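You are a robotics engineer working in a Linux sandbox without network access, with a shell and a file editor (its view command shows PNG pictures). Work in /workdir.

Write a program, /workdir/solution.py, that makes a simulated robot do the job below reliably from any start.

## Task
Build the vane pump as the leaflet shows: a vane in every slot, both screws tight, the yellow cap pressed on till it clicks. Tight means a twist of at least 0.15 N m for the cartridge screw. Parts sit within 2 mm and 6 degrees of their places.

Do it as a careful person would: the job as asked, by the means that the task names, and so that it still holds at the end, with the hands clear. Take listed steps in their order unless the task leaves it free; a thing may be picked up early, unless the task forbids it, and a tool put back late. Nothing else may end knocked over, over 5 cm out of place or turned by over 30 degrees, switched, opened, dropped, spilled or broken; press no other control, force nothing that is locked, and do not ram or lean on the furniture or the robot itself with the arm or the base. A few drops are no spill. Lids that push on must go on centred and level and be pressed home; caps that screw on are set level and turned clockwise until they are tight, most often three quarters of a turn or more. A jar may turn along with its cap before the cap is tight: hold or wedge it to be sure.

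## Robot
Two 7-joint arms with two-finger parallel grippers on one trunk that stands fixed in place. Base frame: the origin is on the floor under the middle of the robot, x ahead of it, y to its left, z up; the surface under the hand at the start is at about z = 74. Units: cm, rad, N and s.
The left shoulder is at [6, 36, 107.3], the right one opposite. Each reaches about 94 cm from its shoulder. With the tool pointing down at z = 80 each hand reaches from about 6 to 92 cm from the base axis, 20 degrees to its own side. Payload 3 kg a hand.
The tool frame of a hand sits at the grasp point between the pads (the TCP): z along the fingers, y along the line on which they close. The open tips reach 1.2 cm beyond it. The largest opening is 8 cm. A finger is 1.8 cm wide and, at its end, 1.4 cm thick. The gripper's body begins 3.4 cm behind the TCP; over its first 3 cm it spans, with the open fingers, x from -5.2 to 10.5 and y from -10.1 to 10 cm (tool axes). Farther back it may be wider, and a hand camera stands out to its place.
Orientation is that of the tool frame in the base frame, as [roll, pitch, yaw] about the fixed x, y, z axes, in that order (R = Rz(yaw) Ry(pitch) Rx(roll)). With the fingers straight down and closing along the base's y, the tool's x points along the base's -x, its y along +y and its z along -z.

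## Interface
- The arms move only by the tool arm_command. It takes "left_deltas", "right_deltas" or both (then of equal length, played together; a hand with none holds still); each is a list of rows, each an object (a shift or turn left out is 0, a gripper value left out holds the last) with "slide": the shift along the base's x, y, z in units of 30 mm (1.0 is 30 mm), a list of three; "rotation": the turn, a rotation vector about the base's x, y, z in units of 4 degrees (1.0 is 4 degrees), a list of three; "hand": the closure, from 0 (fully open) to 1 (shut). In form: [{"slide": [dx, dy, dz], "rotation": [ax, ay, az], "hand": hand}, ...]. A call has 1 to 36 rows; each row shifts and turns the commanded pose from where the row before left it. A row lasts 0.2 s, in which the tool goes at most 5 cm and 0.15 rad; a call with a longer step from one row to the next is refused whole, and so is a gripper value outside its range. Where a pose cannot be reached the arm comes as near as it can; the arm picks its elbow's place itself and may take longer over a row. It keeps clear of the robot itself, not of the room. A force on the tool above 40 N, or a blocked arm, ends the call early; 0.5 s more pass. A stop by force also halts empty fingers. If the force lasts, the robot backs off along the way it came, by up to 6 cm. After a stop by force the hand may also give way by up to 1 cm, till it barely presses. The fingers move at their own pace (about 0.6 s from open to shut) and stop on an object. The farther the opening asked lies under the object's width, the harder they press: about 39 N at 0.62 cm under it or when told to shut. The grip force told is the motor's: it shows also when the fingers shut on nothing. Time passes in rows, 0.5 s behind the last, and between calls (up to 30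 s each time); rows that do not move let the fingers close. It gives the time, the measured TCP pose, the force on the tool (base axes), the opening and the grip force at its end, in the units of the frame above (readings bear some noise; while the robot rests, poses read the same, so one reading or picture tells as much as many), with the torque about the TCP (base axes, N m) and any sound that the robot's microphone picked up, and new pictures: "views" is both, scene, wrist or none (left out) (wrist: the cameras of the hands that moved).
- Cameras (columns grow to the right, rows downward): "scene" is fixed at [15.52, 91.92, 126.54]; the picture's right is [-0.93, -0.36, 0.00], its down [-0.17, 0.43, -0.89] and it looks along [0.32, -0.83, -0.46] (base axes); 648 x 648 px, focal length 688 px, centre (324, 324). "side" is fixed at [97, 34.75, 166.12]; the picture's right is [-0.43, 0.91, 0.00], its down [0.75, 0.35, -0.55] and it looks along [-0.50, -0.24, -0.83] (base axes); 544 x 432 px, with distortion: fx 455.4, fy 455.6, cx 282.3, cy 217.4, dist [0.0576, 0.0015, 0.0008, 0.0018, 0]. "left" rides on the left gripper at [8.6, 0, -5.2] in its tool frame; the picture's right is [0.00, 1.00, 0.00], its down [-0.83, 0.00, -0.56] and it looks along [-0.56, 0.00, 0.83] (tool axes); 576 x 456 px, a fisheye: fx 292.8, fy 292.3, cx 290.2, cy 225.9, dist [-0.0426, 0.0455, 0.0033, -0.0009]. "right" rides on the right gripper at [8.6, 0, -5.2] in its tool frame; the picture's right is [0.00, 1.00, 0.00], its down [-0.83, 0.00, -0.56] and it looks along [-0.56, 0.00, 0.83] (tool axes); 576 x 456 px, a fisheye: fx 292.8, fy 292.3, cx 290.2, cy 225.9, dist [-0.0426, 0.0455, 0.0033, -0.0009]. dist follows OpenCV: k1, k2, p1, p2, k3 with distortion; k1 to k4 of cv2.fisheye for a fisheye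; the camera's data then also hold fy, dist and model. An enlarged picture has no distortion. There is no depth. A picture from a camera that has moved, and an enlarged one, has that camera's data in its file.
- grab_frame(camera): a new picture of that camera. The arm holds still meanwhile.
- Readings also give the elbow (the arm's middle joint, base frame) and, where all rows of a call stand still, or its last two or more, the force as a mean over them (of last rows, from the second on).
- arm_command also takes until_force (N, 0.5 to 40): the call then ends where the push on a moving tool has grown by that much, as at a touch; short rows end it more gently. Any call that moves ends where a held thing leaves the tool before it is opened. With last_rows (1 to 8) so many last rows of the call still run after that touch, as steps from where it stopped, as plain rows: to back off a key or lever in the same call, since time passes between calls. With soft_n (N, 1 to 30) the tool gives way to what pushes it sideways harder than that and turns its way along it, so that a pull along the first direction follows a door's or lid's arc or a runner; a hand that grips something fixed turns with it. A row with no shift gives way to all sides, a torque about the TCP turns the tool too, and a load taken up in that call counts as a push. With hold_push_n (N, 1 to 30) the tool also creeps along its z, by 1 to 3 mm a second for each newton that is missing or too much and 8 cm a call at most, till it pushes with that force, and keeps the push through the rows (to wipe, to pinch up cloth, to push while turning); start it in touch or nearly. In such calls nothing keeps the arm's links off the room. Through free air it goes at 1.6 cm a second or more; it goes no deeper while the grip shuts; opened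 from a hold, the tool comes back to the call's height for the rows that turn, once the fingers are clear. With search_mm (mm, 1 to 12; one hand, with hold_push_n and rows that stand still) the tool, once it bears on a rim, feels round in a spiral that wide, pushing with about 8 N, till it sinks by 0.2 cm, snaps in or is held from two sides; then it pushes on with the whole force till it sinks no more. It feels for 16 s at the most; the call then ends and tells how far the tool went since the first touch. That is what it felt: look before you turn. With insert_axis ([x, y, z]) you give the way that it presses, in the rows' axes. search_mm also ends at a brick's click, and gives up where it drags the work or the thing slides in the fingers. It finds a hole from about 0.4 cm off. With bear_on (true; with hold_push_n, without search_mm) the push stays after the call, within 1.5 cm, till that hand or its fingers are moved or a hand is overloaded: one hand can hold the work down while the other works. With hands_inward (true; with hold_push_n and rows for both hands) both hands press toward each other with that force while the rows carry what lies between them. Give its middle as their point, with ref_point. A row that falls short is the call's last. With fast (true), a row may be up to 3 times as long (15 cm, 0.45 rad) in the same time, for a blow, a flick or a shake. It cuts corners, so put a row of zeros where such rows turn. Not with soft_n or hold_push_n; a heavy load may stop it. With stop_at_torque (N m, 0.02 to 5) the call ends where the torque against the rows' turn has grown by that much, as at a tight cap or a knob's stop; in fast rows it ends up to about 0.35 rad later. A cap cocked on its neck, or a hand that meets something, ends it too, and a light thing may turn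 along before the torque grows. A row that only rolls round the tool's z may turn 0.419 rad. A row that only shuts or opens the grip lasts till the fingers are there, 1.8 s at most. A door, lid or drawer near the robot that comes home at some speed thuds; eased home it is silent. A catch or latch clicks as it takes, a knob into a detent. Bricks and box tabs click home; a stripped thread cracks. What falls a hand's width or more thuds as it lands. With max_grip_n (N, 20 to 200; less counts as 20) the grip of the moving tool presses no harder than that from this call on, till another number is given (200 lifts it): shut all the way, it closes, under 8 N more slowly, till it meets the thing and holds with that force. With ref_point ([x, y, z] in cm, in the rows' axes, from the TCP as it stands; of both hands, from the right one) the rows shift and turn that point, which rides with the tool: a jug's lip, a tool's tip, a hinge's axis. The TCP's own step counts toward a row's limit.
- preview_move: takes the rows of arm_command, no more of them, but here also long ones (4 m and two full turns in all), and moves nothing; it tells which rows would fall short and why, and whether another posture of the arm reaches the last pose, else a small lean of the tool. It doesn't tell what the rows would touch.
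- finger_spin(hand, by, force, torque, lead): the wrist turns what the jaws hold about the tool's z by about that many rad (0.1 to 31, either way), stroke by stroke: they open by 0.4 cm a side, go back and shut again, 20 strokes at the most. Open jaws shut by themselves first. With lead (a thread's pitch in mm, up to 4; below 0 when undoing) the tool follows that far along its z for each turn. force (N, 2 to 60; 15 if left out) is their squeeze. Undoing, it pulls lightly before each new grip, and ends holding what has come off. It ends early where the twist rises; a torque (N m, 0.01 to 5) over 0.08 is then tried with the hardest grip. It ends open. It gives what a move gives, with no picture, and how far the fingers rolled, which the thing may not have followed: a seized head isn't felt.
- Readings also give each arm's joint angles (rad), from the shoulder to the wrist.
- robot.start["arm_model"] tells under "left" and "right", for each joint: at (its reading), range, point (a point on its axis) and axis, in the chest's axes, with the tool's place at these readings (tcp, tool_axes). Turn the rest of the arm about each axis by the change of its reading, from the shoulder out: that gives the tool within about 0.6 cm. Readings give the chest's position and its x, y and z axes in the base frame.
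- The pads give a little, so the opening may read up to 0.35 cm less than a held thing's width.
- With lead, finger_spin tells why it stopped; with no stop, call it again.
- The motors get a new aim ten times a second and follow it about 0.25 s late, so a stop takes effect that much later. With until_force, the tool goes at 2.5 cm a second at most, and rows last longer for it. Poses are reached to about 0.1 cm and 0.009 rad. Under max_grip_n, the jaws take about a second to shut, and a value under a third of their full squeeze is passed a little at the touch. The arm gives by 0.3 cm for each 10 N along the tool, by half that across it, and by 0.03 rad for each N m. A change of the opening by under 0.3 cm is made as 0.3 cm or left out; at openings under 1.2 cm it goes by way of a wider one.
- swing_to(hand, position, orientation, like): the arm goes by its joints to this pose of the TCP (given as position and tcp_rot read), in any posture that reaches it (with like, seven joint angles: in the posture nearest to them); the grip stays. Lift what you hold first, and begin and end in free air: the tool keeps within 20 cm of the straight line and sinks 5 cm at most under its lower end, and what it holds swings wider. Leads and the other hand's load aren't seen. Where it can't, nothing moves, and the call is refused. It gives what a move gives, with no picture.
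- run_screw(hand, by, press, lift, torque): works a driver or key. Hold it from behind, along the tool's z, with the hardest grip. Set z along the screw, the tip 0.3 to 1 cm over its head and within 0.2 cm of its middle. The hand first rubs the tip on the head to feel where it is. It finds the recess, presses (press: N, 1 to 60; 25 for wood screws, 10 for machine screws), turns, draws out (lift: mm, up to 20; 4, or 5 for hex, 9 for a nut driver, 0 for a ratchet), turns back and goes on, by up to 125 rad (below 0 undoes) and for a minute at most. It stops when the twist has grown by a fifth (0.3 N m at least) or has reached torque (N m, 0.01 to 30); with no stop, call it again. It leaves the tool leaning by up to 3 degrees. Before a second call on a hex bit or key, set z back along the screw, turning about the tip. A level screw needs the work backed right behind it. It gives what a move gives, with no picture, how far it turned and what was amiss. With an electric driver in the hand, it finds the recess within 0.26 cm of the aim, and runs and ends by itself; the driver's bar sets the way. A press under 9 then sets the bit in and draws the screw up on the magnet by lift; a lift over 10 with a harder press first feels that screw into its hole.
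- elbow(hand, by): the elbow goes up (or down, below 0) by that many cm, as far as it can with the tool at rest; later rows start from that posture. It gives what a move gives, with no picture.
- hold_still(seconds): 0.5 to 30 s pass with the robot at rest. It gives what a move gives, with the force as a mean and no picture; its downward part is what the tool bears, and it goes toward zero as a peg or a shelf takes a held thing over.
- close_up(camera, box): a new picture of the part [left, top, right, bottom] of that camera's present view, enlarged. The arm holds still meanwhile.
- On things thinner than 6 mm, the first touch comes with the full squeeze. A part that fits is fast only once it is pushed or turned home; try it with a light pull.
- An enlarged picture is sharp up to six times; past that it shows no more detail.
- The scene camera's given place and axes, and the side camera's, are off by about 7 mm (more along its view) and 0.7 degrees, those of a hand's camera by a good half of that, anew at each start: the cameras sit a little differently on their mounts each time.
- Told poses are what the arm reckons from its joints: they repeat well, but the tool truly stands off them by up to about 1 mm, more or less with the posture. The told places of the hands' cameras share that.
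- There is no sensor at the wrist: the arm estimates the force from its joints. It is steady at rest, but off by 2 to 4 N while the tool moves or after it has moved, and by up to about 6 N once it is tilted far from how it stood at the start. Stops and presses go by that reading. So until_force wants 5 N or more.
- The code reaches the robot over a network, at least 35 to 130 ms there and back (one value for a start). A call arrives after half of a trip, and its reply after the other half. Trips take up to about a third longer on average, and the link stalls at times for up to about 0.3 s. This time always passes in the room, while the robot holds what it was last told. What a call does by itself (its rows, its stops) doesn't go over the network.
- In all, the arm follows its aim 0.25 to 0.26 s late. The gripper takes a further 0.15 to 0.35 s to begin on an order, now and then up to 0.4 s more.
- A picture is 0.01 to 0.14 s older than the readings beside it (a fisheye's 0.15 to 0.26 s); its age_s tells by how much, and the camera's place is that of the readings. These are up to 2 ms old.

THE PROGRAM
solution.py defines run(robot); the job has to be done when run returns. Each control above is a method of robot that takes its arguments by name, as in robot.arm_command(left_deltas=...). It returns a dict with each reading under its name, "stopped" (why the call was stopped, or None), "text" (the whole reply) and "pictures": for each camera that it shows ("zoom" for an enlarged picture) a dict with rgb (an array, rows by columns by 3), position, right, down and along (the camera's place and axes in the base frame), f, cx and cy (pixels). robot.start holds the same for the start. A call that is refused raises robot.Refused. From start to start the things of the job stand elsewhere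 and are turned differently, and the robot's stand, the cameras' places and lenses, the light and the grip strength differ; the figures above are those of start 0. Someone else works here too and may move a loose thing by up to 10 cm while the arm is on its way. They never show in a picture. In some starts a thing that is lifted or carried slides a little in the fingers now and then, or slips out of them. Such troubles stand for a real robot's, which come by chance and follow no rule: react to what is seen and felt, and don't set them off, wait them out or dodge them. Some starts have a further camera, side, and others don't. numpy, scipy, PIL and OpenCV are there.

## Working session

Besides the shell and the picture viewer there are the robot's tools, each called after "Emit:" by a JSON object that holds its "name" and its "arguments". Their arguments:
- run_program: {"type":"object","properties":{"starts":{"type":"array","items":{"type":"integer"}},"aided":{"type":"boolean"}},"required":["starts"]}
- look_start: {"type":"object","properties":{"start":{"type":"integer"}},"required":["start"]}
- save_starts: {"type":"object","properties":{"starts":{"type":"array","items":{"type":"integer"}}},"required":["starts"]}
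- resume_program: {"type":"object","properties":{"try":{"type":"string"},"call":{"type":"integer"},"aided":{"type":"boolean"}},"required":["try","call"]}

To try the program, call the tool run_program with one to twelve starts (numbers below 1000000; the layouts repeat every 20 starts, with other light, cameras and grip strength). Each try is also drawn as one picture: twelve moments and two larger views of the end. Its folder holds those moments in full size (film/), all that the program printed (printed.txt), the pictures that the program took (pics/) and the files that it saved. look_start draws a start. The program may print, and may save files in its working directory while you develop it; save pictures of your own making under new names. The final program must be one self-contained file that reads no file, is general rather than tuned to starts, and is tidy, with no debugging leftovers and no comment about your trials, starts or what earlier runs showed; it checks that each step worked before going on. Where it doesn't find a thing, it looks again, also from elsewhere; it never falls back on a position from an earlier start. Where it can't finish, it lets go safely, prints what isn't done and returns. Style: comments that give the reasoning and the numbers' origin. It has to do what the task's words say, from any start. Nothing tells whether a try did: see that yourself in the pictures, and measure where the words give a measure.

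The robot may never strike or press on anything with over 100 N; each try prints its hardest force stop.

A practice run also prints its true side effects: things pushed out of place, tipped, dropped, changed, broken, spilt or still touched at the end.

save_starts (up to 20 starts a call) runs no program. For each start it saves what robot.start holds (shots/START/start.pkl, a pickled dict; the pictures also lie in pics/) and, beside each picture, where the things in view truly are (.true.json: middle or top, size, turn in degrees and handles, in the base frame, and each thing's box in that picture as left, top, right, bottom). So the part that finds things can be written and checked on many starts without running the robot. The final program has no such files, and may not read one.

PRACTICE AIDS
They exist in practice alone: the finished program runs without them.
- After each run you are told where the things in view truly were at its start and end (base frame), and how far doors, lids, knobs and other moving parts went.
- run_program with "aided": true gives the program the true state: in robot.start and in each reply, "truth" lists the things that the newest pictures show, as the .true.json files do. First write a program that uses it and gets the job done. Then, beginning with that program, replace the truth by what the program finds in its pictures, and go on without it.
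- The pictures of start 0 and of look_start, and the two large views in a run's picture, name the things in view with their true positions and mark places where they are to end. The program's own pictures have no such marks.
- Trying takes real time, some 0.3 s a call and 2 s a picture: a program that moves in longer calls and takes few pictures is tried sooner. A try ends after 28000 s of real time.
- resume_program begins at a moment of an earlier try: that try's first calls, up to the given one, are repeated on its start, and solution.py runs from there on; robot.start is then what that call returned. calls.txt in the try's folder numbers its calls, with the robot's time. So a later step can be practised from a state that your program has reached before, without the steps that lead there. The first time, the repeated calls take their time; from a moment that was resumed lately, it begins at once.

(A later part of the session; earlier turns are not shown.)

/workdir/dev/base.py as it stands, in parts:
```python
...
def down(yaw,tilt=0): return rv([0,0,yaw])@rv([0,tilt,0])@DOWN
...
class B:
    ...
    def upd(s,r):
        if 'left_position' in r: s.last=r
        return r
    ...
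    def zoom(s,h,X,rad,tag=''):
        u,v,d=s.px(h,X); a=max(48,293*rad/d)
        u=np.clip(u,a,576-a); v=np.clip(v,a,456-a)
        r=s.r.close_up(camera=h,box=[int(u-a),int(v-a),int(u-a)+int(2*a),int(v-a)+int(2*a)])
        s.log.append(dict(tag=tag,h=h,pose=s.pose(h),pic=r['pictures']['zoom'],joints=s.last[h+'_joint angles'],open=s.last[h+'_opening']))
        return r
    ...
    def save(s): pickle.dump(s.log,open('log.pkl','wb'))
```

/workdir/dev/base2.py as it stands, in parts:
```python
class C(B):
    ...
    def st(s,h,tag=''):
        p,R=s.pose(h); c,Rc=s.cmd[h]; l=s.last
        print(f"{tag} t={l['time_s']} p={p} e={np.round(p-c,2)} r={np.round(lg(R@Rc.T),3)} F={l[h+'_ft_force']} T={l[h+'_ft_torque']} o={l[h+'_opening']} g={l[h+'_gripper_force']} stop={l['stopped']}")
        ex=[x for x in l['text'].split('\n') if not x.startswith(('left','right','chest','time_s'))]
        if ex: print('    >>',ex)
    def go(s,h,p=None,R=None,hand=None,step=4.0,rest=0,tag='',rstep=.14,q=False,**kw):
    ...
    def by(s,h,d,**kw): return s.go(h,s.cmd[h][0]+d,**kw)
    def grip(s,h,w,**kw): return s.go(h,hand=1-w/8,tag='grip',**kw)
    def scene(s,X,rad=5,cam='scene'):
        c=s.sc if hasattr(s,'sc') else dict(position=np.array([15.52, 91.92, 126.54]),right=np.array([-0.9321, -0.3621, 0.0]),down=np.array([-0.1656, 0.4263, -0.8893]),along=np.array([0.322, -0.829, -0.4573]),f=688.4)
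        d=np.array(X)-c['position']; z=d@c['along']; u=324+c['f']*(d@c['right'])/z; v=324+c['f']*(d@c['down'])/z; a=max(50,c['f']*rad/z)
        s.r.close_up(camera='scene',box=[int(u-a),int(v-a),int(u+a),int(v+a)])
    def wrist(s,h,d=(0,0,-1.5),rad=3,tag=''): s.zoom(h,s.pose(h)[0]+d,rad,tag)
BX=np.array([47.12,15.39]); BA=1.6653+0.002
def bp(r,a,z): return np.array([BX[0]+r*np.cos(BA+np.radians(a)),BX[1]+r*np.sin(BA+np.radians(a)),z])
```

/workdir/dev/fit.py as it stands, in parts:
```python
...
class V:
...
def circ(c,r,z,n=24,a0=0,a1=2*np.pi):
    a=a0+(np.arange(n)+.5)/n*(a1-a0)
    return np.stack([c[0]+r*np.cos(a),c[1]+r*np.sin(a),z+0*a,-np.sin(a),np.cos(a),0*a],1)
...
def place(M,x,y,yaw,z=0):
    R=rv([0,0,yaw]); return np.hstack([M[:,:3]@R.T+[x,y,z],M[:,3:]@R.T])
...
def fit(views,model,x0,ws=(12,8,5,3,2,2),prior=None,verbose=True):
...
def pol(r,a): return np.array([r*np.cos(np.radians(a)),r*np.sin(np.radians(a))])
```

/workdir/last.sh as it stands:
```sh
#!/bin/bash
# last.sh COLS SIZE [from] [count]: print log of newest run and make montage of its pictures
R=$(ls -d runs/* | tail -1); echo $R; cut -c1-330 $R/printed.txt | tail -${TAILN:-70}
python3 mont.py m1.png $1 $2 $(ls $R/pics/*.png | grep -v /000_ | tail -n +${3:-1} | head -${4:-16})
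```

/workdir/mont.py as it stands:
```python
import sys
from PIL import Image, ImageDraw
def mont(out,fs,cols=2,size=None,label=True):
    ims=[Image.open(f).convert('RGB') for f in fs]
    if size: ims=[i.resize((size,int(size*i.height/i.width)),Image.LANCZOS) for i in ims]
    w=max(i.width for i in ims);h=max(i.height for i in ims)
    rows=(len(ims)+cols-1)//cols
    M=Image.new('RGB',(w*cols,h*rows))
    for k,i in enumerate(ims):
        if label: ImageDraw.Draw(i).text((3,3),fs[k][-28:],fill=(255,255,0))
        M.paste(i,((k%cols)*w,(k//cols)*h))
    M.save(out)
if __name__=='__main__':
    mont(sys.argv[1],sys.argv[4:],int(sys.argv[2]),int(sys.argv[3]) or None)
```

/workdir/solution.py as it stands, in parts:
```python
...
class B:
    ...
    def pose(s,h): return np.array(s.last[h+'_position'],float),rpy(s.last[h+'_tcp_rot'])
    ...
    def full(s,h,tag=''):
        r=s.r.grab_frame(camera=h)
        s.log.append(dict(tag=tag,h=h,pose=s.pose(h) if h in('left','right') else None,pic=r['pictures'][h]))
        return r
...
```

View /workdir/m1.png

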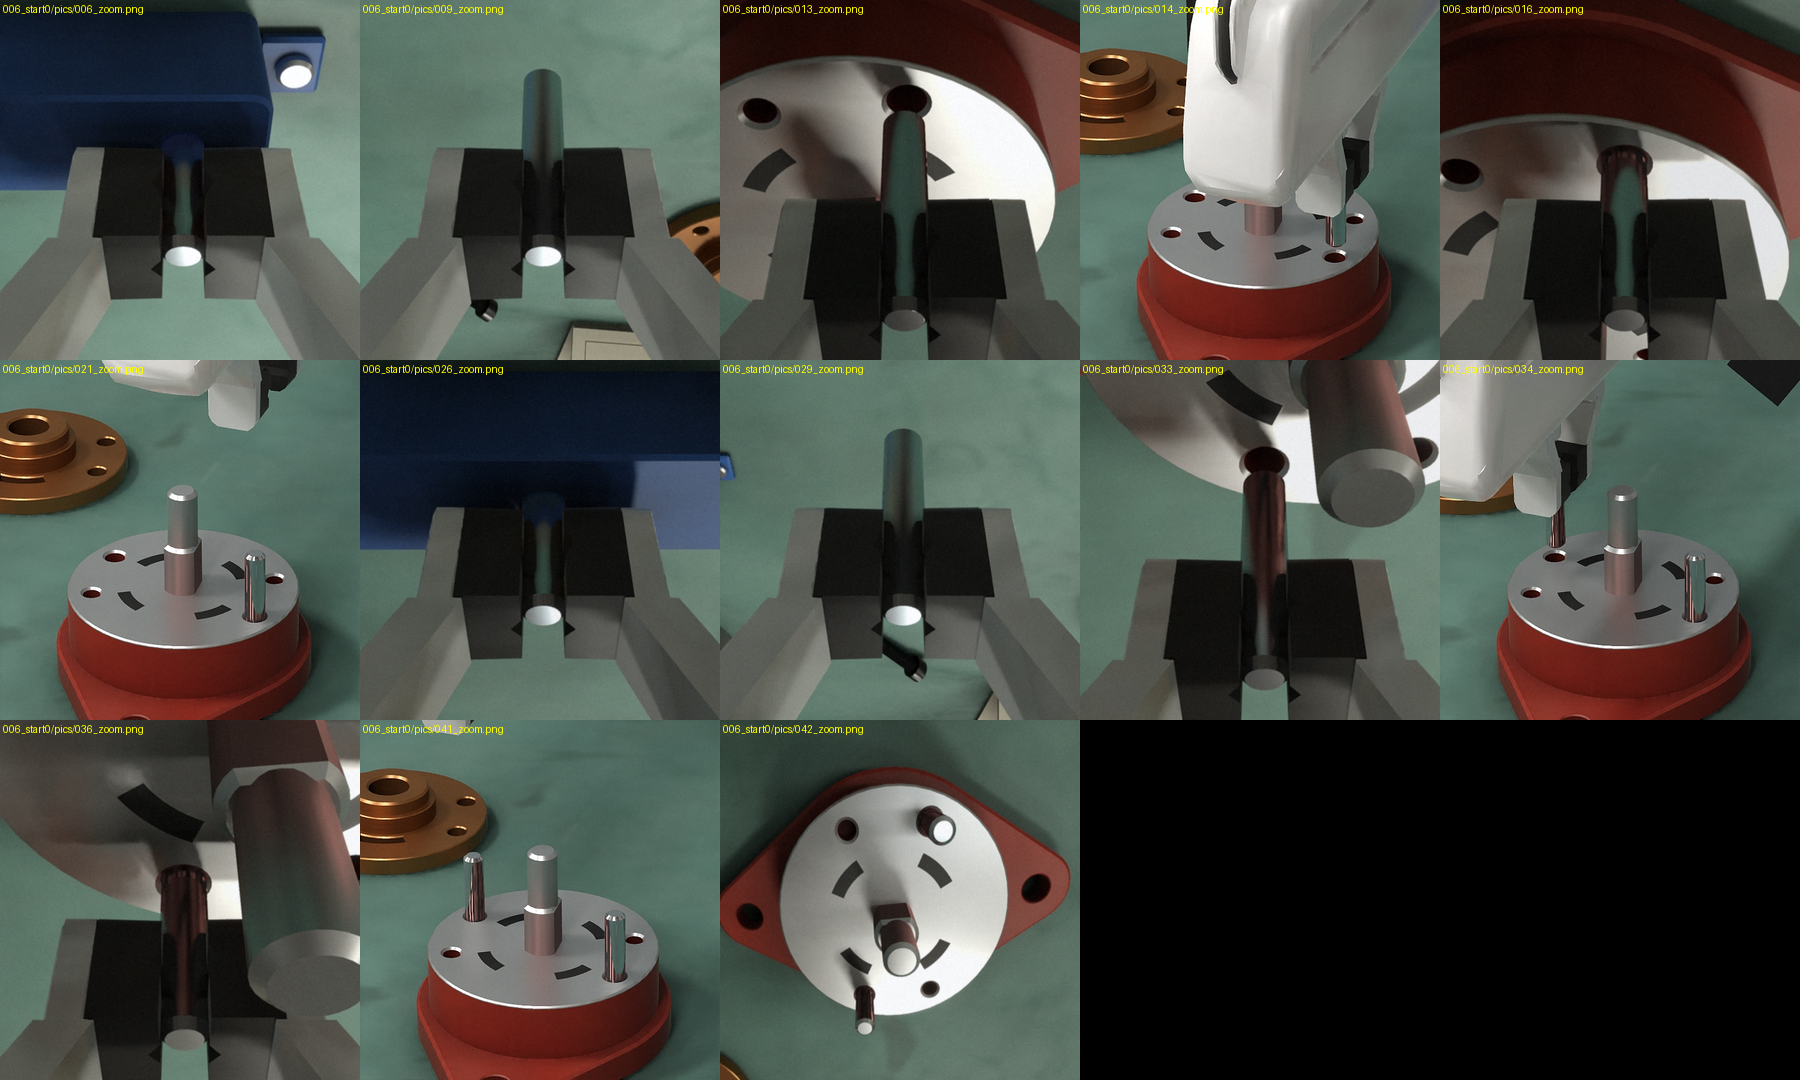

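```bash
cd /workdir; sed -i 's/^        print(f"{tag} t=/        out(f"{tag} t=/; s/if ex: print(/if ex: out(/; s/stop={l\[.stopped.\]}"/stop={str(l["stopped"])[:70]}"/' dev/base2.py; python3 - <<'E'
s=open('/workdir/dev/base2.py').read()
s=s.replace('{str(l["stopped"])[:70]}',"{str(l['stopped'])[:70]}").replace("'time_s'))]","'time_s','stopped in'))]")
s="def out(*a): print(*a,file=open('out.txt','a'))\n"+s
open('/workdir/dev/base2.py','w').write(s)
E
sed -i 's#\$R/printed.txt#$R/printed.txt $R/out.txt#' last.sh
cat > dev/e4.py <<'E'
def run(robot):
    b=C(robot); h='right'
    RX=np.array([64.23,-27.96]); RA=np.radians(-172.2)
    # grip the wall on the ring's +x end; closing direction (tool y) radial
    yaw=RA+np.pi*1.5   # tool y = (-sin,cos) = ring +x
    u=np.array([np.cos(RA),np.sin(RA)])
    g=RX+3.8*u
    b.go(h,[*g,88],down(0),hand=1-2.2/8,q=1); b.go(h,[*g,84],down(yaw)); b.go(h,[*g,75.9],step=2); b.grip(h,0); b.wrist(h,rad=7,tag='ring')
    b.by(h,[0,0,5],step=1); b.upd(robot.hold_still(seconds=.5)); b.st(h); b.wrist(h,rad=7,tag='ring held'); b.scene([*RX,80],7)
    A=BA-np.pi; u=np.array([np.cos(A),np.sin(A)]); yaw=A+1.5*np.pi; g=BX+3.8*u
    b.go(h,[*g,88],down(yaw)); b.go(h,[*g,84.5],step=2); b.wrist(h,rad=7,tag='ring above'); b.scene(bp(0,0,80),7)
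    b.go(h,[*g,79.2],step=.4,until_force=8,tag='insert'); b.wrist(h,rad=7); b.scene(bp(0,0,80),7)
    b.grip(h,1.8); b.by(h,[0,0,8],step=1.5); b.zoom(h,bp(0,0,79),6,'ring in')
    b.go(h,[50,-20,100],down(1.5))
    h='left'; OX=[35.2,7.3]; OA=np.radians(-154)
    b.go(h,[*OX,95],down(OA+np.radians(90)),hand=0); b.go(h,[*OX,84]); b.zoom(h,[*OX,76],4,'rotor'); b.go(h,[*OX,76.4],step=2); b.grip(h,0); b.by(h,[0,0,5],step=1.5);  b.wrist(h,rad=4,tag='rotor held')
    b.by(h,[0,0,7]); b.go(h,bp(0,0,88),down(BA-np.pi-np.pi/2+0*np.pi)); b.zoom(h,bp(0,0,80),6,'asm'); b.go(h,bp(0,0,84.8),step=2); b.wrist(h,(0,0,-3),rad=5)
    b.go(h,bp(0,0,81.1),step=.4,until_force=8,tag='insert'); b.wrist(h,(0,0,-2),rad=5); b.scene(bp(0,0,80),7)
    b.grip(h,6.5); b.by(h,[0,0,8],step=2); b.zoom(h,bp(0,0,79),6,'rotor in')
    b.save()
E
cat dev/base.py dev/base2.py dev/e4.py > solution.py
```

```text
(no output)
```

Emit:
{"name": "resume_program", "arguments": {"try": "006_start0", "call": 36}}

```text
start 0: the program ran to its end; ended at 85 s after 38 calls; force stops 0; side effects: none; picture: runs/007_start0/film.png
truly, at the start (base frame, cm): vane pump body middle [47.1, 15.4, 77.9], turned 96.0 degrees; locating pin middle [37.0, -8.4, 76.5], turned -90.0 degrees; locating pin middle [37.0, -12.8, 76.5], turned -90.0 degrees; cam ring middle [64.2, -28.0, 75.1], turned -172.0 degrees; slotted rotor middle [35.2, 7.3, 75.1], turned -154.0 degrees; vane middle [38.0, 27.6, 75.6], turned -90.0 degrees; vane middle [38.0, 31.8, 75.6], turned -90.0 degrees; vane middle [38.0, 36.0, 75.6], turned -90.0 degrees; vane middle [38.0, 40.2, 75.6], turned -90.0 degrees; vane middle [38.0, 44.4, 75.6], turned -90.0 degrees; vane middle [47.0, 27.6, 75.6], turned -90.0 degrees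; vane middle [47.0, 31.8, 75.6], turned -90.0 degrees; vane middle [47.0, 36.0, 75.6], turned -90.0 degrees; vane middle [47.0, 40.2, 75.6], turned -90.0 degrees; vane middle [47.0, 44.4, 75.6], turned -90.0 degrees; pressure plate middle [59.9, 2.6, 75.1], turned -74.0 degrees
truly, at the end (base frame, cm): vane pump body middle [47.1, 15.4, 77.9], turned 96.0 degrees; locating pin middle [43.7, 16.5, 78.4], turned -90.0 degrees; locating pin middle [50.5, 14.2, 78.4], turned -90.0 degrees; cam ring middle [62.8, -37.4, 75.1], turned -171.0 degrees; slotted rotor middle [47.1, 15.4, 78.7], turned 95.0 degrees; vane middle [38.0, 27.6, 75.6], turned -90.0 degrees; vane middle [38.0, 31.8, 75.6], turned -90.0 degrees; vane middle [38.0, 36.0, 75.6], turned -90.0 degrees; vane middle [38.0, 40.2, 75.6], turned -90.0 degrees; vane middle [38.0, 44.4, 75.6], turned -90.0 degrees; vane middle [47.0, 27.6, 75.6], turned -90.0 degrees; vane middle [47.0, 31.8, 75.6], turned -90.0 degrees; vane middle [47.0, 36.0, 75.6], turned -90.0 degrees; vane middle [47.0, 40.2, 75.6], turned -90.0 degrees; vane middle [47.0, 44.4, 75.6], turned -90.0 degrees; pressure plate middle [59.9, 2.6, 75.1], turned -74.0 degrees
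```

```bash
cd /workdir; ./last.sh 5 360
```

```text
runs/007_start0
 t=43.2 p=[ 60.56 -28.52  83.97] e=[ 0.09 -0.04 -0.03] r=[-0.003 -0.001  0.002] F=[1.6, -3.2, 0.6] T=[0.31, -0.01, -0.08] o=2.26 g=0.1 stop=None
 t=44.8 p=[ 60.57 -28.55  75.93] e=[ 0.1  -0.07  0.03] r=[ 0.    -0.004 -0.003] F=[-1.1, -2.4, 1.6] T=[0.21, -0.26, -0.11] o=2.26 g=0.1 stop=None
grip t=46.0 p=[ 60.54 -28.59  75.89] e=[ 0.07 -0.11 -0.01] r=[ 0.001 -0.006 -0.003] F=[-1.2, -3.0, 1.2] T=[0.3, -0.27, -0.1] o=0.0 g=30.0 stop=None
 t=47.8 p=[ 60.54 -28.53  80.83] e=[ 0.07 -0.05 -0.07] r=[ 0.    -0.004 -0.003] F=[0.0, -2.6, 1.0] T=[0.3, -0.09, -0.12] o=0.0 g=30.3 stop=None
 t=49.0 p=[ 60.55 -28.52  80.87] e=[ 0.08 -0.04 -0.03] r=[ 0.001 -0.006 -0.003] F=[-0.3, -2.5, 0.9] T=[0.29, -0.08, -0.12] o=0.0 g=30.2 stop=None
 t=52.1 p=[47.54 11.5  88.04] e=[ 0.05 -0.11  0.04] r=[ 0.001 -0.003 -0.003] F=[2.3, -2.9, 0.3] T=[0.25, 0.1, -0.16] o=0.0 g=30.6 stop=None
 t=53.1 p=[47.57 11.51 84.54] e=[ 0.08 -0.1   0.04] r=[ 0.002 -0.003 -0.006] F=[-1.3, -0.4, 1.0] T=[0.12, -0.23, -0.16] o=0.0 g=30.3 stop=None
insert t=56.9 p=[47.59 11.51 79.23] e=[ 0.1  -0.1   0.03] r=[ 0.002 -0.003 -0.006] F=[-1.0, -4.4, -1.3] T=[0.46, -0.25, -0.04] o=0.0 g=30.7 stop=None
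grip t=58.4 p=[47.6  11.46 79.2 ] e=[ 0.11 -0.15  0.  ] r=[ 0.004 -0.003 -0.005] F=[-0.5, -6.4, -1.4] T=[0.44, -0.19, -0.03] o=1.77 g=0.0 stop=None
 t=60.2 p=[47.58 11.48 87.21] e=[ 0.09 -0.13  0.01] r=[ 0.004 -0.003 -0.005] F=[1.0, 0.0, 2.1] T=[0.03, 0.06, -0.17] o=1.8 g=0.1 stop=None
 t=63.6 p=[ 50.07 -20.11 100.  ] e=[ 0.07 -0.11  0.  ] r=[ 0.003 -0.007 -0.004] F=[-0.7, -1.7, -0.2] T=[0.18, -0.13, -0.24] o=1.8 g=0.0 stop=None
 t=66.8 p=[35.2   7.36 94.98] e=[ 0.    0.06 -0.02] r=[ 0.008 -0.    -0.002] F=[2.1, 1.7, -0.1] T=[-0.04, 0.5, -0.07] o=8.0 g=0.0 stop=None
 t=68.1 p=[35.15  7.35 83.96] e=[-0.05  0.05 -0.04] r=[ 0.003 -0.     0.   ] F=[0.6, 0.4, 0.9] T=[0.11, 0.21, -0.16] o=8.0 g=0.0 stop=None
 t=69.6 p=[35.22  7.39 76.39] e=[ 0.02  0.09 -0.01] r=[ 0.002 -0.001  0.   ] F=[2.4, -0.1, 0.7] T=[0.09, 0.38, 0.01] o=8.0 g=0.1 stop=None
grip t=71.4 p=[35.22  7.39 76.4 ] e=[0.02 0.09 0.  ] r=[ 0.002 -0.001  0.   ] F=[2.8, -0.1, 0.3] T=[0.1, 0.35, -0.01] o=5.35 g=38.9 stop=None
 t=72.8 p=[35.24  7.44 81.44] e=[0.04 0.14 0.04] r=[ 0.002 -0.001  0.   ] F=[1.3, 0.3, -2.7] T=[0.04, 0.31, -0.22] o=5.35 g=39.4 stop=None
 t=74.0 p=[35.2   7.4  88.38] e=[ 0.    0.1  -0.02] r=[ 0.003 -0.     0.   ] F=[2.1, 0.1, -4.7] T=[0.06, 0.54, -0.44] o=5.35 g=39.0 stop=None
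 t=77.8 p=[47.09 15.51 88.02] e=[-0.03  0.12  0.02] r=[ 0.002 -0.002 -0.003] F=[1.0, -0.8, -2.6] T=[0.13, 0.17, -0.23] o=5.35 g=39.3 stop=None
 t=79.0 p=[47.13 15.51 84.79] e=[ 0.01  0.12 -0.01] r=[ 0.002 -0.002 -0.001] F=[1.8, -0.1, -3.4] T=[0.0, 0.25, 0.05] o=5.35 g=39.3 stop=None
insert t=81.7 p=[47.17 15.52 81.87] e=[0.05 0.13 0.77] r=[ 0.002 -0.002 -0.001] F=[3.3, -0.1, -2.4] T=[-0.03, 0.39, -0.17] o=5.35 g=38.9 stop=stopped in row 10 (left hand): the force on the tool changed by as muc
grip t=83.2 p=[47.18 15.51 81.87] e=[ 0.01 -0.01  0.  ] r=[0. 0. 0.] F=[3.7, -0.5, -0.8] T=[0.03, 0.46, -0.13] o=6.45 g=0.1 stop=None
 t=84.7 p=[47.09 15.5  89.86] e=[-0.08 -0.02 -0.01] r=[0. 0. 0.] F=[0.6, -1.0, -0.3] T=[0.07, 0.37, -0.23] o=6.45 g=0.0 stop=None
```

View /workdir/m1.png

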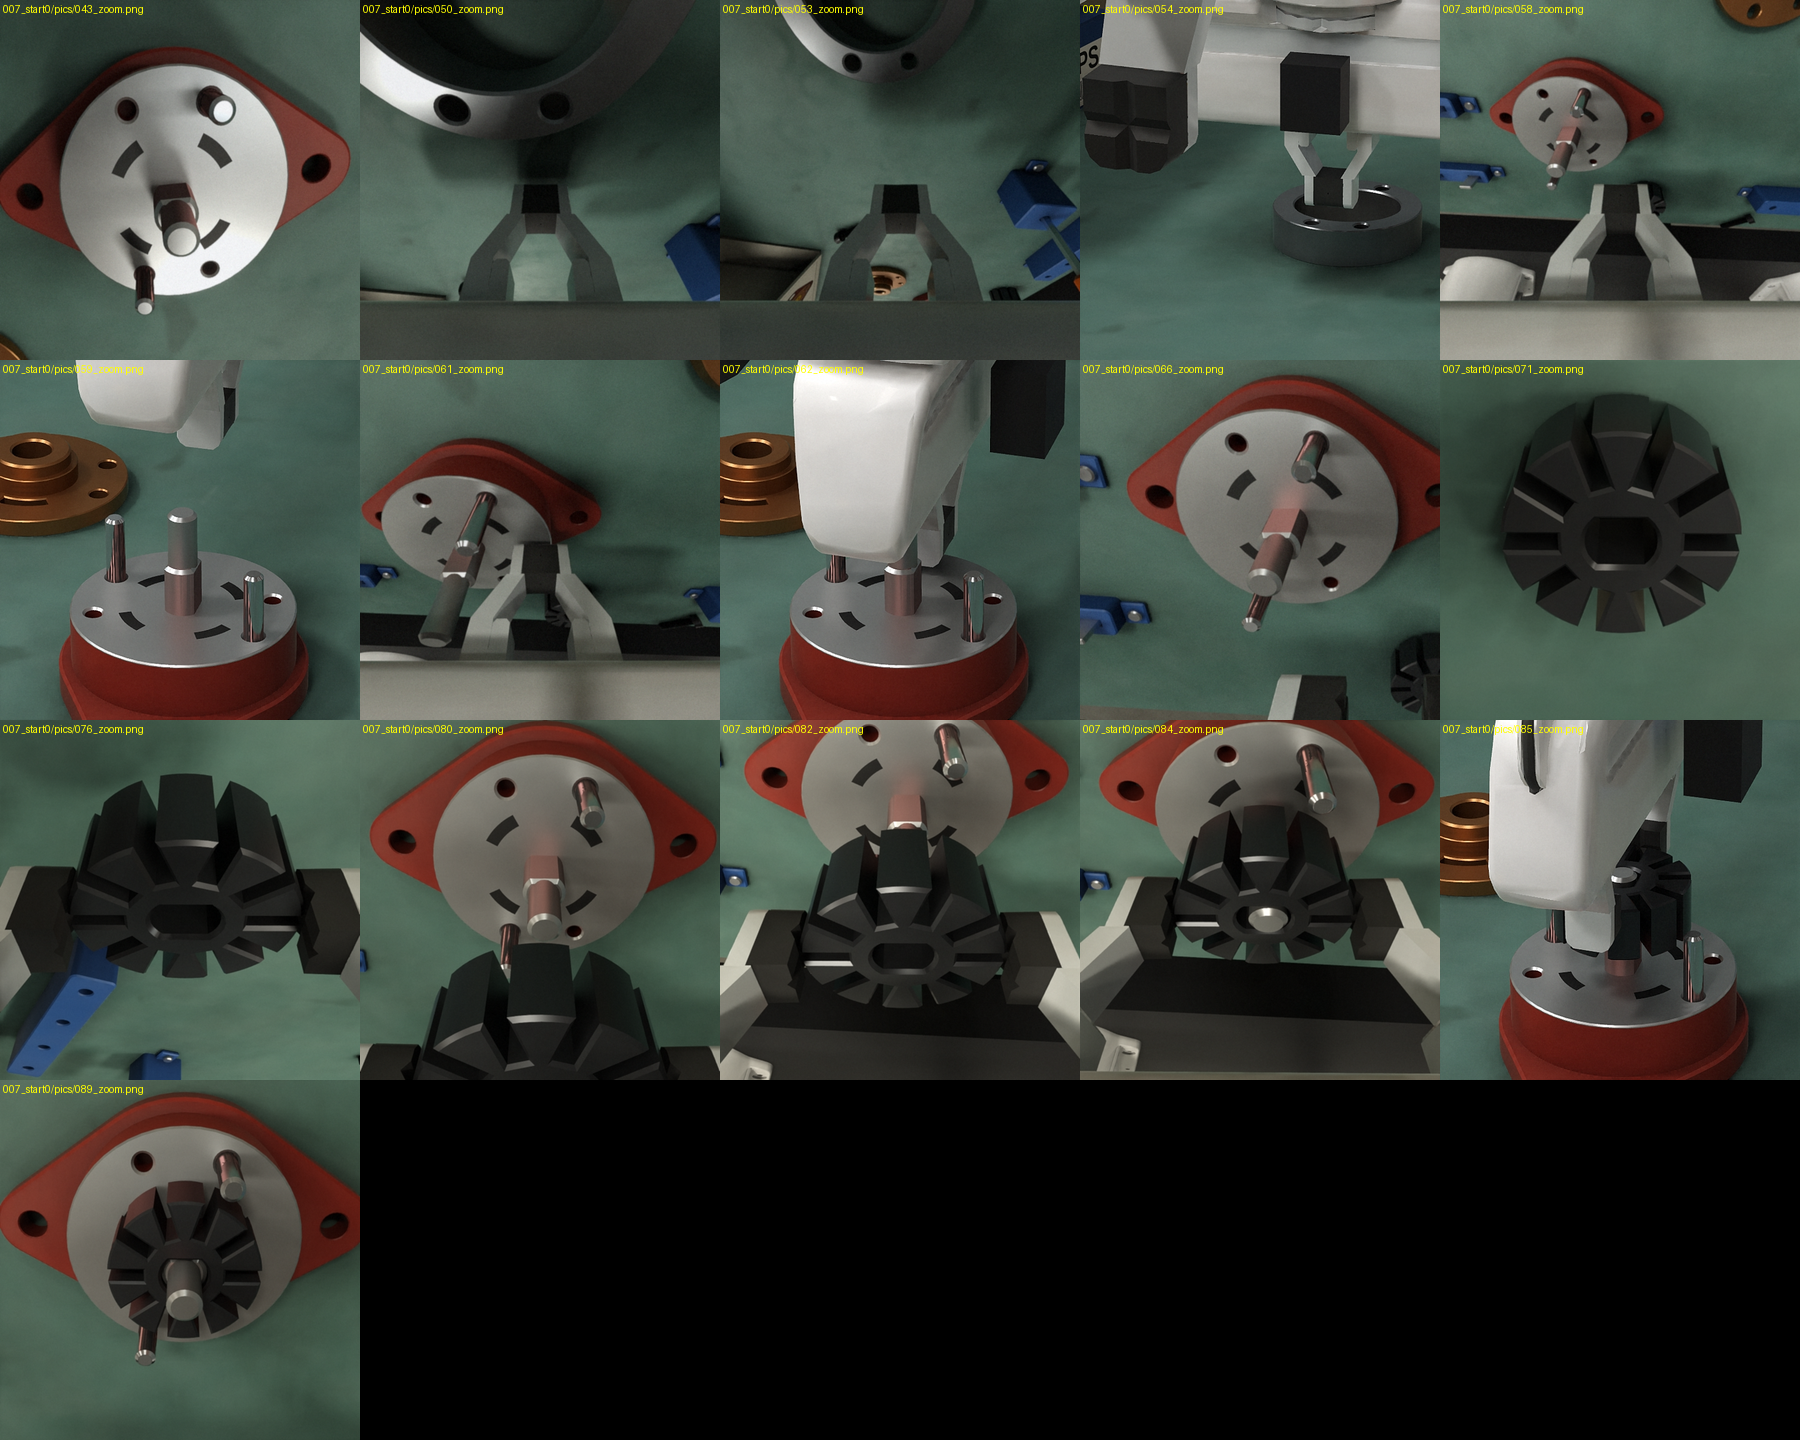

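```bash
cd /workdir; cat > dev/base3.py <<'E'
MR=np.array([-.407,.08,.285,.0048,.0011,.0037])
def holes(rs,z): return [circ(pol(3.6,a),r,z,12) for a,r in zip((66,114,246,294),rs*2)]
RING=np.vstack([circ((0,0),4.355,0,60),circ((0,0),1,0,50)*[3.245,2.868,1,3.245,2.868,1]]+holes((.503,.503),0))
PLATE=np.vstack([circ((0,0),4.39,0.78,60),circ((0,0),1.72,2.2,30),circ((0,0),1.013,2.2,24)]+holes((.479,.479),.78))
def loc(b,h,M,x0,z,rad,m=MR):
    b.zoom(h,[*x0[:2],z],rad); v=V(b.log[-1],'tcp')
    x=fit([v],lambda x,i:(place(M,*x[:3],x[3]),m),[*x0,z],ws=(20,14,10,6,4,2),verbose=False,prior=np.array([5,5,5,.02])); out('loc',x); return x
E
python3 - <<'E'
s=open('/workdir/dev/e4.py').read()
s=s.replace("RX=np.array([64.23,-27.96]); RA=np.radians(-172.2)","RX=np.array([62.8,-37.4]); RA=np.radians(-171)")
s=s.replace("b.go(h,[*g,84],down(yaw));","b.go(h,[*g,84],down(yaw)); x=loc(b,h,RING,[*RX,RA],76.2,6); RX=x[:2]; RA=x[2]; yaw=RA+1.5*np.pi; g=RX+3.8*np.array([np.cos(RA),np.sin(RA)]); b.go(h,[*g,80],down(yaw));")
s=s.replace("OA+np.radians(90)),hand=0)","OA+np.radians(90)),hand=0)")
open('/workdir/dev/e4.py','w').write(s)
E
mk(){ (cat dev/base.py; tail -n +3 dev/fit.py; cat dev/base2.py dev/base3.py $1) > solution.py; }; declare -f mk > mk.sh; echo 'mk $1' >> mk.sh; mk dev/e4.py
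```

```text
(no output)
```

Emit:
{"name": "resume_program", "arguments": {"try": "006_start0", "call": 36}}

```text
start 0: the program ran to its end; ended at 84 s after 40 calls; force stops 0; side effects: none; picture: runs/008_start0/film.png
truly, at the start (base frame, cm): vane pump body middle [47.1, 15.4, 77.9], turned 96.0 degrees; locating pin middle [37.0, -8.4, 76.5], turned -90.0 degrees; locating pin middle [37.0, -12.8, 76.5], turned -90.0 degrees; cam ring middle [64.2, -28.0, 75.1], turned -172.0 degrees; slotted rotor middle [35.2, 7.3, 75.1], turned -154.0 degrees; vane middle [38.0, 27.6, 75.6], turned -90.0 degrees; vane middle [38.0, 31.8, 75.6], turned -90.0 degrees; vane middle [38.0, 36.0, 75.6], turned -90.0 degrees; vane middle [38.0, 40.2, 75.6], turned -90.0 degrees; vane middle [38.0, 44.4, 75.6], turned -90.0 degrees; vane middle [47.0, 27.6, 75.6], turned -90.0 degrees; vane middle [47.0, 31.8, 75.6], turned -90.0 degrees; vane middle [47.0, 36.0, 75.6], turned -90.0 degrees; vane middle [47.0, 40.2, 75.6], turned -90.0 degrees; vane middle [47.0, 44.4, 75.6], turned -90.0 degrees; pressure plate middle [59.9, 2.6, 75.1], turned -74.0 degrees
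truly, at the end (base frame, cm): vane pump body middle [47.1, 15.4, 77.9], turned 96.0 degrees; locating pin middle [43.8, 16.5, 78.4], turned -90.0 degrees; locating pin middle [50.7, 14.2, 78.5], turned -93.0 degrees; cam ring middle [47.5, 14.9, 80.6], turned -79.0 degrees; slotted rotor middle [47.8, 14.8, 82.1], turned 86.0 degrees; vane middle [38.0, 27.6, 75.6], turned -90.0 degrees; vane middle [38.0, 31.8, 75.6], turned -90.0 degrees; vane middle [38.0, 36.0, 75.6], turned -90.0 degrees; vane middle [38.0, 40.2, 75.6], turned -90.0 degrees; vane middle [38.0, 44.4, 75.6], turned -90.0 degrees; vane middle [47.0, 27.6, 75.6], turned -90.0 degrees; vane middle [47.0, 31.8, 75.6], turned -90.0 degrees; vane middle [47.0, 36.0, 75.6], turned -90.0 degrees; vane middle [47.0, 40.2, 75.6], turned -90.0 degrees; vane middle [47.0, 44.4, 75.6], turned -90.0 degrees; pressure plate middle [59.9, 2.6, 75.1], turned -74.0 degrees
```

```bash
cd /workdir; ./last.sh 5 360 2 15
```

```text
runs/008_start0
 t=43.8 p=[ 59.13 -37.96  83.96] e=[ 0.08  0.03 -0.04] r=[ 0.003 -0.003 -0.   ] F=[-0.3, -3.0, 0.5] T=[0.26, -0.06, -0.07] o=2.26 g=0.1 stop=None
loc [ 62.5886 -37.3975  -3.1433  76.1999]
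 t=45.0 p=[ 58.83 -37.34  80.  ] e=[0.04 0.05 0.  ] r=[ 0.002 -0.002 -0.006] F=[-0.1, -2.6, 1.1] T=[0.32, -0.16, 0.01] o=2.26 g=0.1 stop=None
 t=46.2 p=[ 58.81 -37.4   75.93] e=[ 0.02 -0.01  0.03] r=[ 0.002 -0.004 -0.002] F=[-0.2, 0.1, 2.0] T=[-0.06, -0.1, -0.1] o=2.26 g=0.1 stop=None
grip t=47.5 p=[ 58.8  -37.41  75.95] e=[ 0.01 -0.02  0.05] r=[ 0.002 -0.002 -0.004] F=[0.4, -0.4, 2.0] T=[0.19, 0.01, -0.1] o=1.36 g=39.0 stop=None
 t=49.2 p=[ 58.78 -37.35  80.86] e=[-0.01  0.04 -0.04] r=[ 0.002  0.006 -0.002] F=[-0.6, -3.4, -4.1] T=[0.36, 0.11, -0.24] o=1.36 g=38.5 stop=None
 t=50.4 p=[ 58.84 -37.35  80.84] e=[ 0.05  0.04 -0.06] r=[-0.    -0.004 -0.004] F=[-0.4, -2.6, -3.8] T=[0.28, 0.07, -0.14] o=1.36 g=39.2 stop=None
 t=54.0 p=[47.45 11.68 88.05] e=[-0.04  0.07  0.05] r=[-0.001 -0.009 -0.004] F=[-0.6, -2.5, -5.6] T=[0.1, -0.18, -0.16] o=1.36 g=39.2 stop=None
 t=55.1 p=[47.55 11.71 84.49] e=[ 0.06  0.1  -0.01] r=[ 0.004  0.    -0.004] F=[1.6, -3.4, -6.0] T=[0.04, -0.12, -0.08] o=1.36 g=38.7 stop=None
insert t=57.7 p=[47.54 11.61 82.28] e=[0.05 0.   3.08] r=[ 0.004  0.    -0.004] F=[1.3, -1.9, -4.6] T=[0.06, 0.0, -0.15] o=1.36 g=38.7 stop=stopped in row 9 (right hand): the force on the tool changed by as muc
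grip t=59.2 p=[47.56 11.62 82.29] e=[0.02 0.01 0.01] r=[0. 0. 0.] F=[1.2, -2.0, -0.2] T=[0.22, 0.0, -0.18] o=1.76 g=0.0 stop=None
 t=61.1 p=[47.51 11.63 90.25] e=[-0.03  0.02 -0.03] r=[0. 0. 0.] F=[0.2, -3.4, 0.7] T=[0.38, -0.06, -0.13] o=1.76 g=0.0 stop=None
 t=64.5 p=[ 49.99 -19.93  99.97] e=[-0.01  0.07 -0.03] r=[ 0.005  0.001 -0.002] F=[-0.9, -2.5, 0.6] T=[0.21, -0.1, -0.02] o=1.76 g=0.1 stop=None
 t=67.9 p=[35.19  7.25 95.  ] e=[-0.01 -0.05  0.  ] r=[ 0.006 -0.001 -0.002] F=[1.0, 2.2, 0.3] T=[-0.13, 0.39, -0.08] o=8.0 g=0.0 stop=None
 t=69.1 p=[35.16  7.22 84.05] e=[-0.04 -0.08  0.05] r=[ 0.003 -0.    -0.002] F=[2.8, 1.8, 0.3] T=[-0.06, 0.48, -0.21] o=8.0 g=0.0 stop=None
 t=70.7 p=[35.22  7.17 76.52] e=[ 0.02 -0.13  0.12] r=[ 0.006 -0.009 -0.002] F=[0.1, -0.4, 4.2] T=[0.36, -0.14, -0.06] o=8.0 g=0.0 stop=None
grip t=72.4 p=[35.19  7.21 76.5 ] e=[-0.01 -0.09  0.1 ] r=[ 0.005 -0.01  -0.004] F=[2.1, 0.4, 1.2] T=[0.31, 0.22, -0.04] o=5.35 g=39.8 stop=None
 t=73.9 p=[35.25  7.28 81.44] e=[ 0.05 -0.02  0.04] r=[-0.    -0.002 -0.004] F=[1.1, -0.7, -4.0] T=[0.46, 0.45, -0.43] o=5.35 g=39.1 stop=None
 t=75.0 p=[35.16  7.3  88.38] e=[-0.04  0.   -0.02] r=[ 0.001 -0.001 -0.004] F=[2.4, 1.1, -3.6] T=[-0.08, 0.41, -0.22] o=5.35 g=39.0 stop=None
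 t=78.5 p=[47.15 15.38 87.97] e=[ 0.03 -0.01 -0.03] r=[ 0.002 -0.002  0.008] F=[1.6, 0.3, -3.3] T=[-0.02, 0.18, -0.09] o=5.35 g=38.8 stop=None
 t=79.7 p=[47.11 15.32 84.84] e=[-0.01 -0.07  0.04] r=[ 0.002 -0.002 -0.003] F=[2.6, 0.9, 1.5] T=[0.16, 0.51, -0.09] o=5.35 g=38.3 stop=None
insert t=81.2 p=[47.2  15.39 84.38] e=[0.08 0.   3.28] r=[ 0.008 -0.003 -0.003] F=[3.1, 0.4, -1.3] T=[0.07, 0.51, -0.22] o=5.35 g=38.9 stop=stopped in row 4 (left hand): the force on the tool changed by as much
grip t=82.7 p=[47.11 15.36 84.4 ] e=[-0.09 -0.03  0.02] r=[-0.007  0.003 -0.   ] F=[3.9, 1.1, -0.6] T=[-0.11, 0.54, -0.23] o=6.45 g=0.0 stop=None
 t=84.2 p=[47.13 15.36 92.37] e=[-0.07 -0.03 -0.01] r=[-0.007  0.003 -0.   ] F=[3.2, -0.2, 0.9] T=[0.26, 0.52, -0.23] o=6.45 g=0.2 stop=None
```

View /workdir/m1.png

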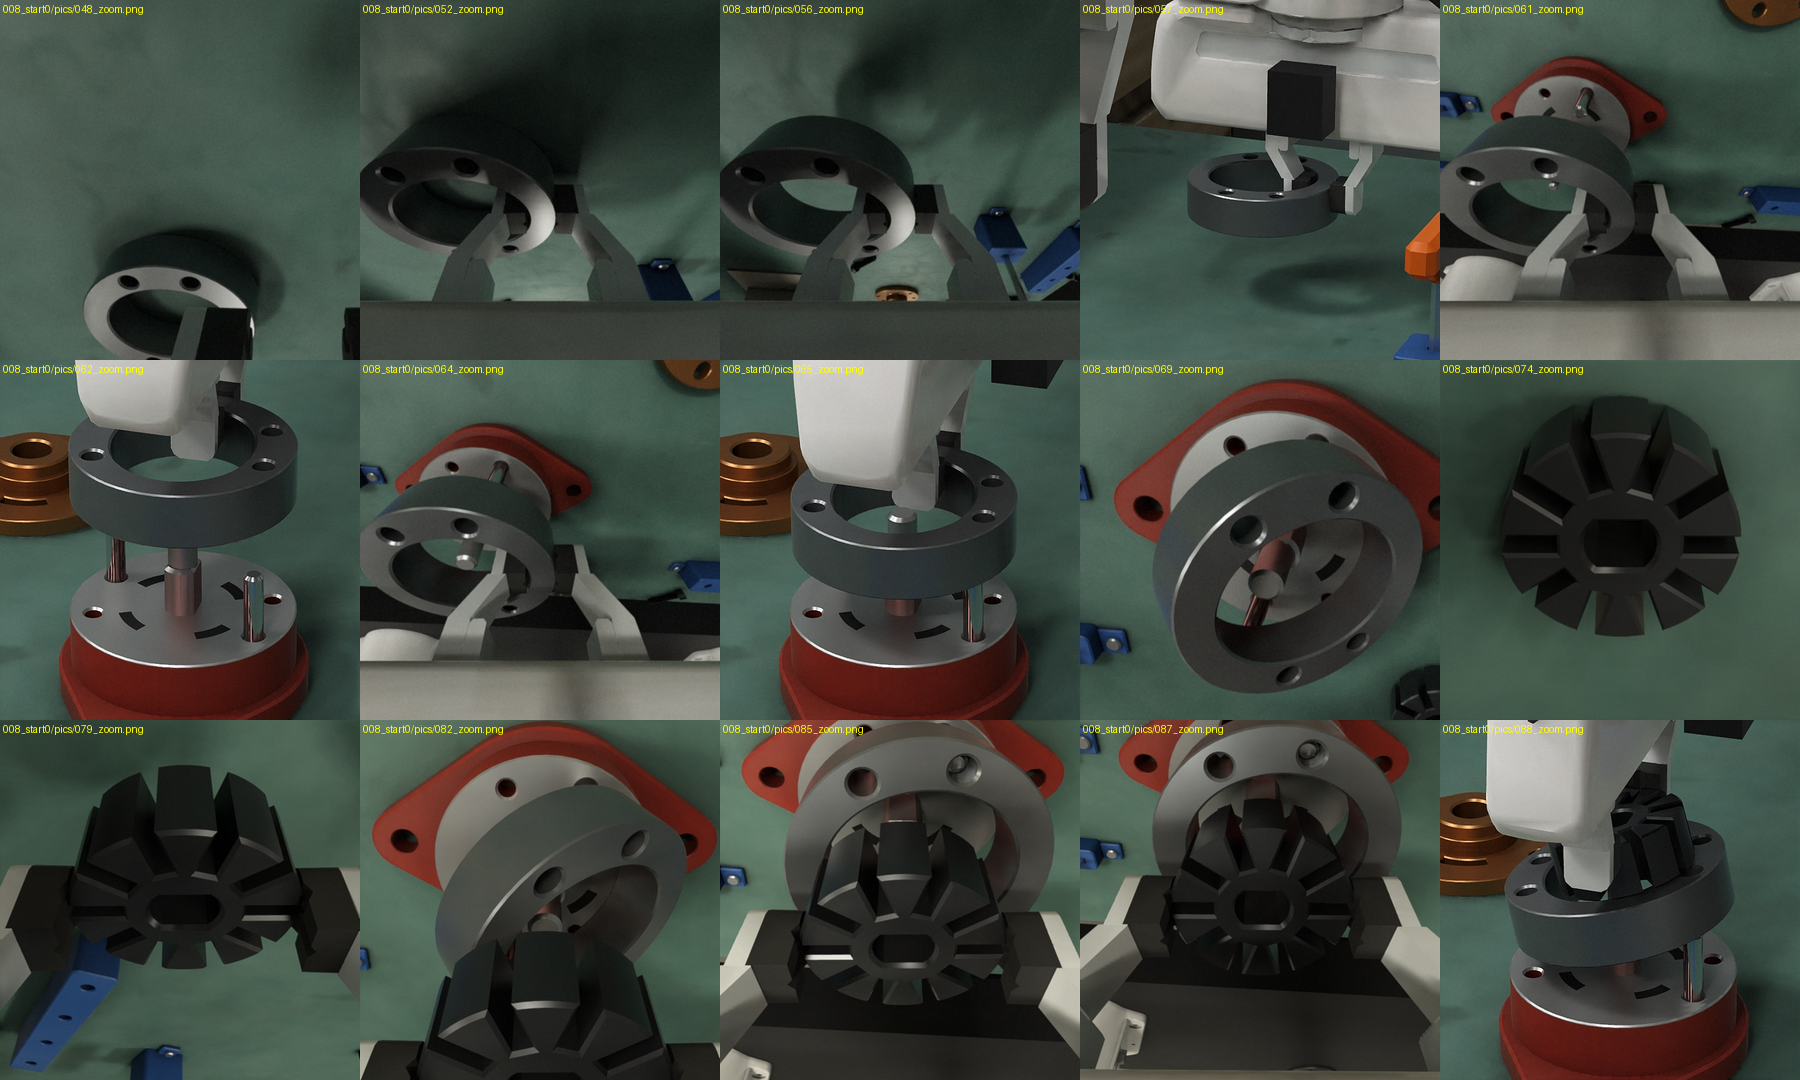

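```bash
cd /workdir
cat > dev/e5.py <<'E'
def run(robot):
    b=C(robot); h='right'
    b.go('left',[35,55,112])
    b.go(h,[58,2,100],down(0,-0.5))
    r=b.full(h)
    for box in([150,60,290,200],[260,70,400,210],[350,130,480,260],[150,150,290,290],[260,160,400,300]):
        robot.close_up(camera=h,box=box)
    b.go(h,[50,-10,100],down(0),hand=1-2.5/8)
    r=robot.preview_move(right_deltas=[dict(slide=[3,0,-5]),dict(slide=[9,0,0]),dict(rotation=[0,0,-40]),dict(slide=[-9,0,0])]); out({k:v for k,v in r.items()})
    r=robot.preview_move(right_deltas=[dict(slide=[3,0,-5])]); out({k:v for k,v in r.items()})
    # screw: tip and head centre from the rectified views
    tip=np.array([62.85,-14.72,74.4]); head=np.array([66.45,-11.75,74.65])
    a=tip-head; a/=np.linalg.norm(a); yaw=np.arctan2(a[1],a[0])+np.pi; out(yaw)
    th=np.radians(45); R=down(yaw,th); g=head+1.3*a
    p=np.array([g[0],g[1],75.3])-np.array([a[0],a[1],0])*.3
    b.go(h,p+[0,0,12],down(yaw)); b.go(h,p+[0,0,8],R); b.zoom(h,g,4,'screw'); b.go(h,p+[0,0,1],step=2); b.go(h,p,step=.2,until_force=6); b.wrist(h,(0,0,0),4); b.scene(g,6)
    b.grip(h,0); b.wrist(h,(0,0,0),4); b.scene(g,5); b.by(h,[0,0,14],step=2); b.wrist(h,(0,0,0),4)
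    pa,Ra=b.pose(h)
    b.go(h,bp(3.6,294,92),down(0.9,-th)); b.scene(b.pose(h)[0],5); b.wrist(h,(0,0,-1),4)
    b.save()
E
bash mk.sh dev/e5.py
```

```text
(no output)
```

Emit:
{"name": "run_program", "arguments": {"starts": [0]}}

```text
start 0: the program ran to its end; ended at 21 s after 26 calls; force stops 1, the hardest at 40 N; side effects: none; picture: runs/009_start0/film.png
truly, at the start (base frame, cm): vane pump body middle [47.1, 15.4, 77.9], turned 96.0 degrees; locating pin middle [37.0, -8.4, 76.5], turned -90.0 degrees; locating pin middle [37.0, -12.8, 76.5], turned -90.0 degrees; cam ring middle [64.2, -28.0, 75.1], turned -172.0 degrees; slotted rotor middle [35.2, 7.3, 75.1], turned -154.0 degrees; vane middle [38.0, 27.6, 75.6], turned -90.0 degrees; vane middle [38.0, 31.8, 75.6], turned -90.0 degrees; vane middle [38.0, 36.0, 75.6], turned -90.0 degrees; vane middle [38.0, 40.2, 75.6], turned -90.0 degrees; vane middle [38.0, 44.4, 75.6], turned -90.0 degrees; vane middle [47.0, 27.6, 75.6], turned -90.0 degrees; vane middle [47.0, 31.8, 75.6], turned -90.0 degrees; vane middle [47.0, 36.0, 75.6], turned -90.0 degrees; vane middle [47.0, 40.2, 75.6], turned -90.0 degrees; vane middle [47.0, 44.4, 75.6], turned -90.0 degrees; pressure plate middle [59.9, 2.6, 75.1], turned -74.0 degrees
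truly, at the end (base frame, cm): vane pump body middle [47.1, 15.4, 77.9], turned 96.0 degrees; locating pin middle [37.0, -8.4, 76.5], turned -90.0 degrees; locating pin middle [37.0, -12.8, 76.5], turned -90.0 degrees; cam ring middle [64.2, -28.0, 75.1], turned -172.0 degrees; slotted rotor middle [35.2, 7.3, 75.1], turned -154.0 degrees; vane middle [38.0, 27.6, 75.6], turned -90.0 degrees; vane middle [38.0, 31.8, 75.6], turned -90.0 degrees; vane middle [38.0, 36.0, 75.6], turned -90.0 degrees; vane middle [38.0, 40.2, 75.6], turned -90.0 degrees; vane middle [38.0, 44.4, 75.6], turned -90.0 degrees; vane middle [47.0, 27.6, 75.6], turned -90.0 degrees; vane middle [47.0, 31.8, 75.6], turned -90.0 degrees; vane middle [47.0, 36.0, 75.6], turned -90.0 degrees; vane middle [47.0, 40.2, 75.6], turned -90.0 degrees; vane middle [47.0, 44.4, 75.6], turned -90.0 degrees; pressure plate middle [59.9, 2.6, 75.1], turned -74.0 degrees
```

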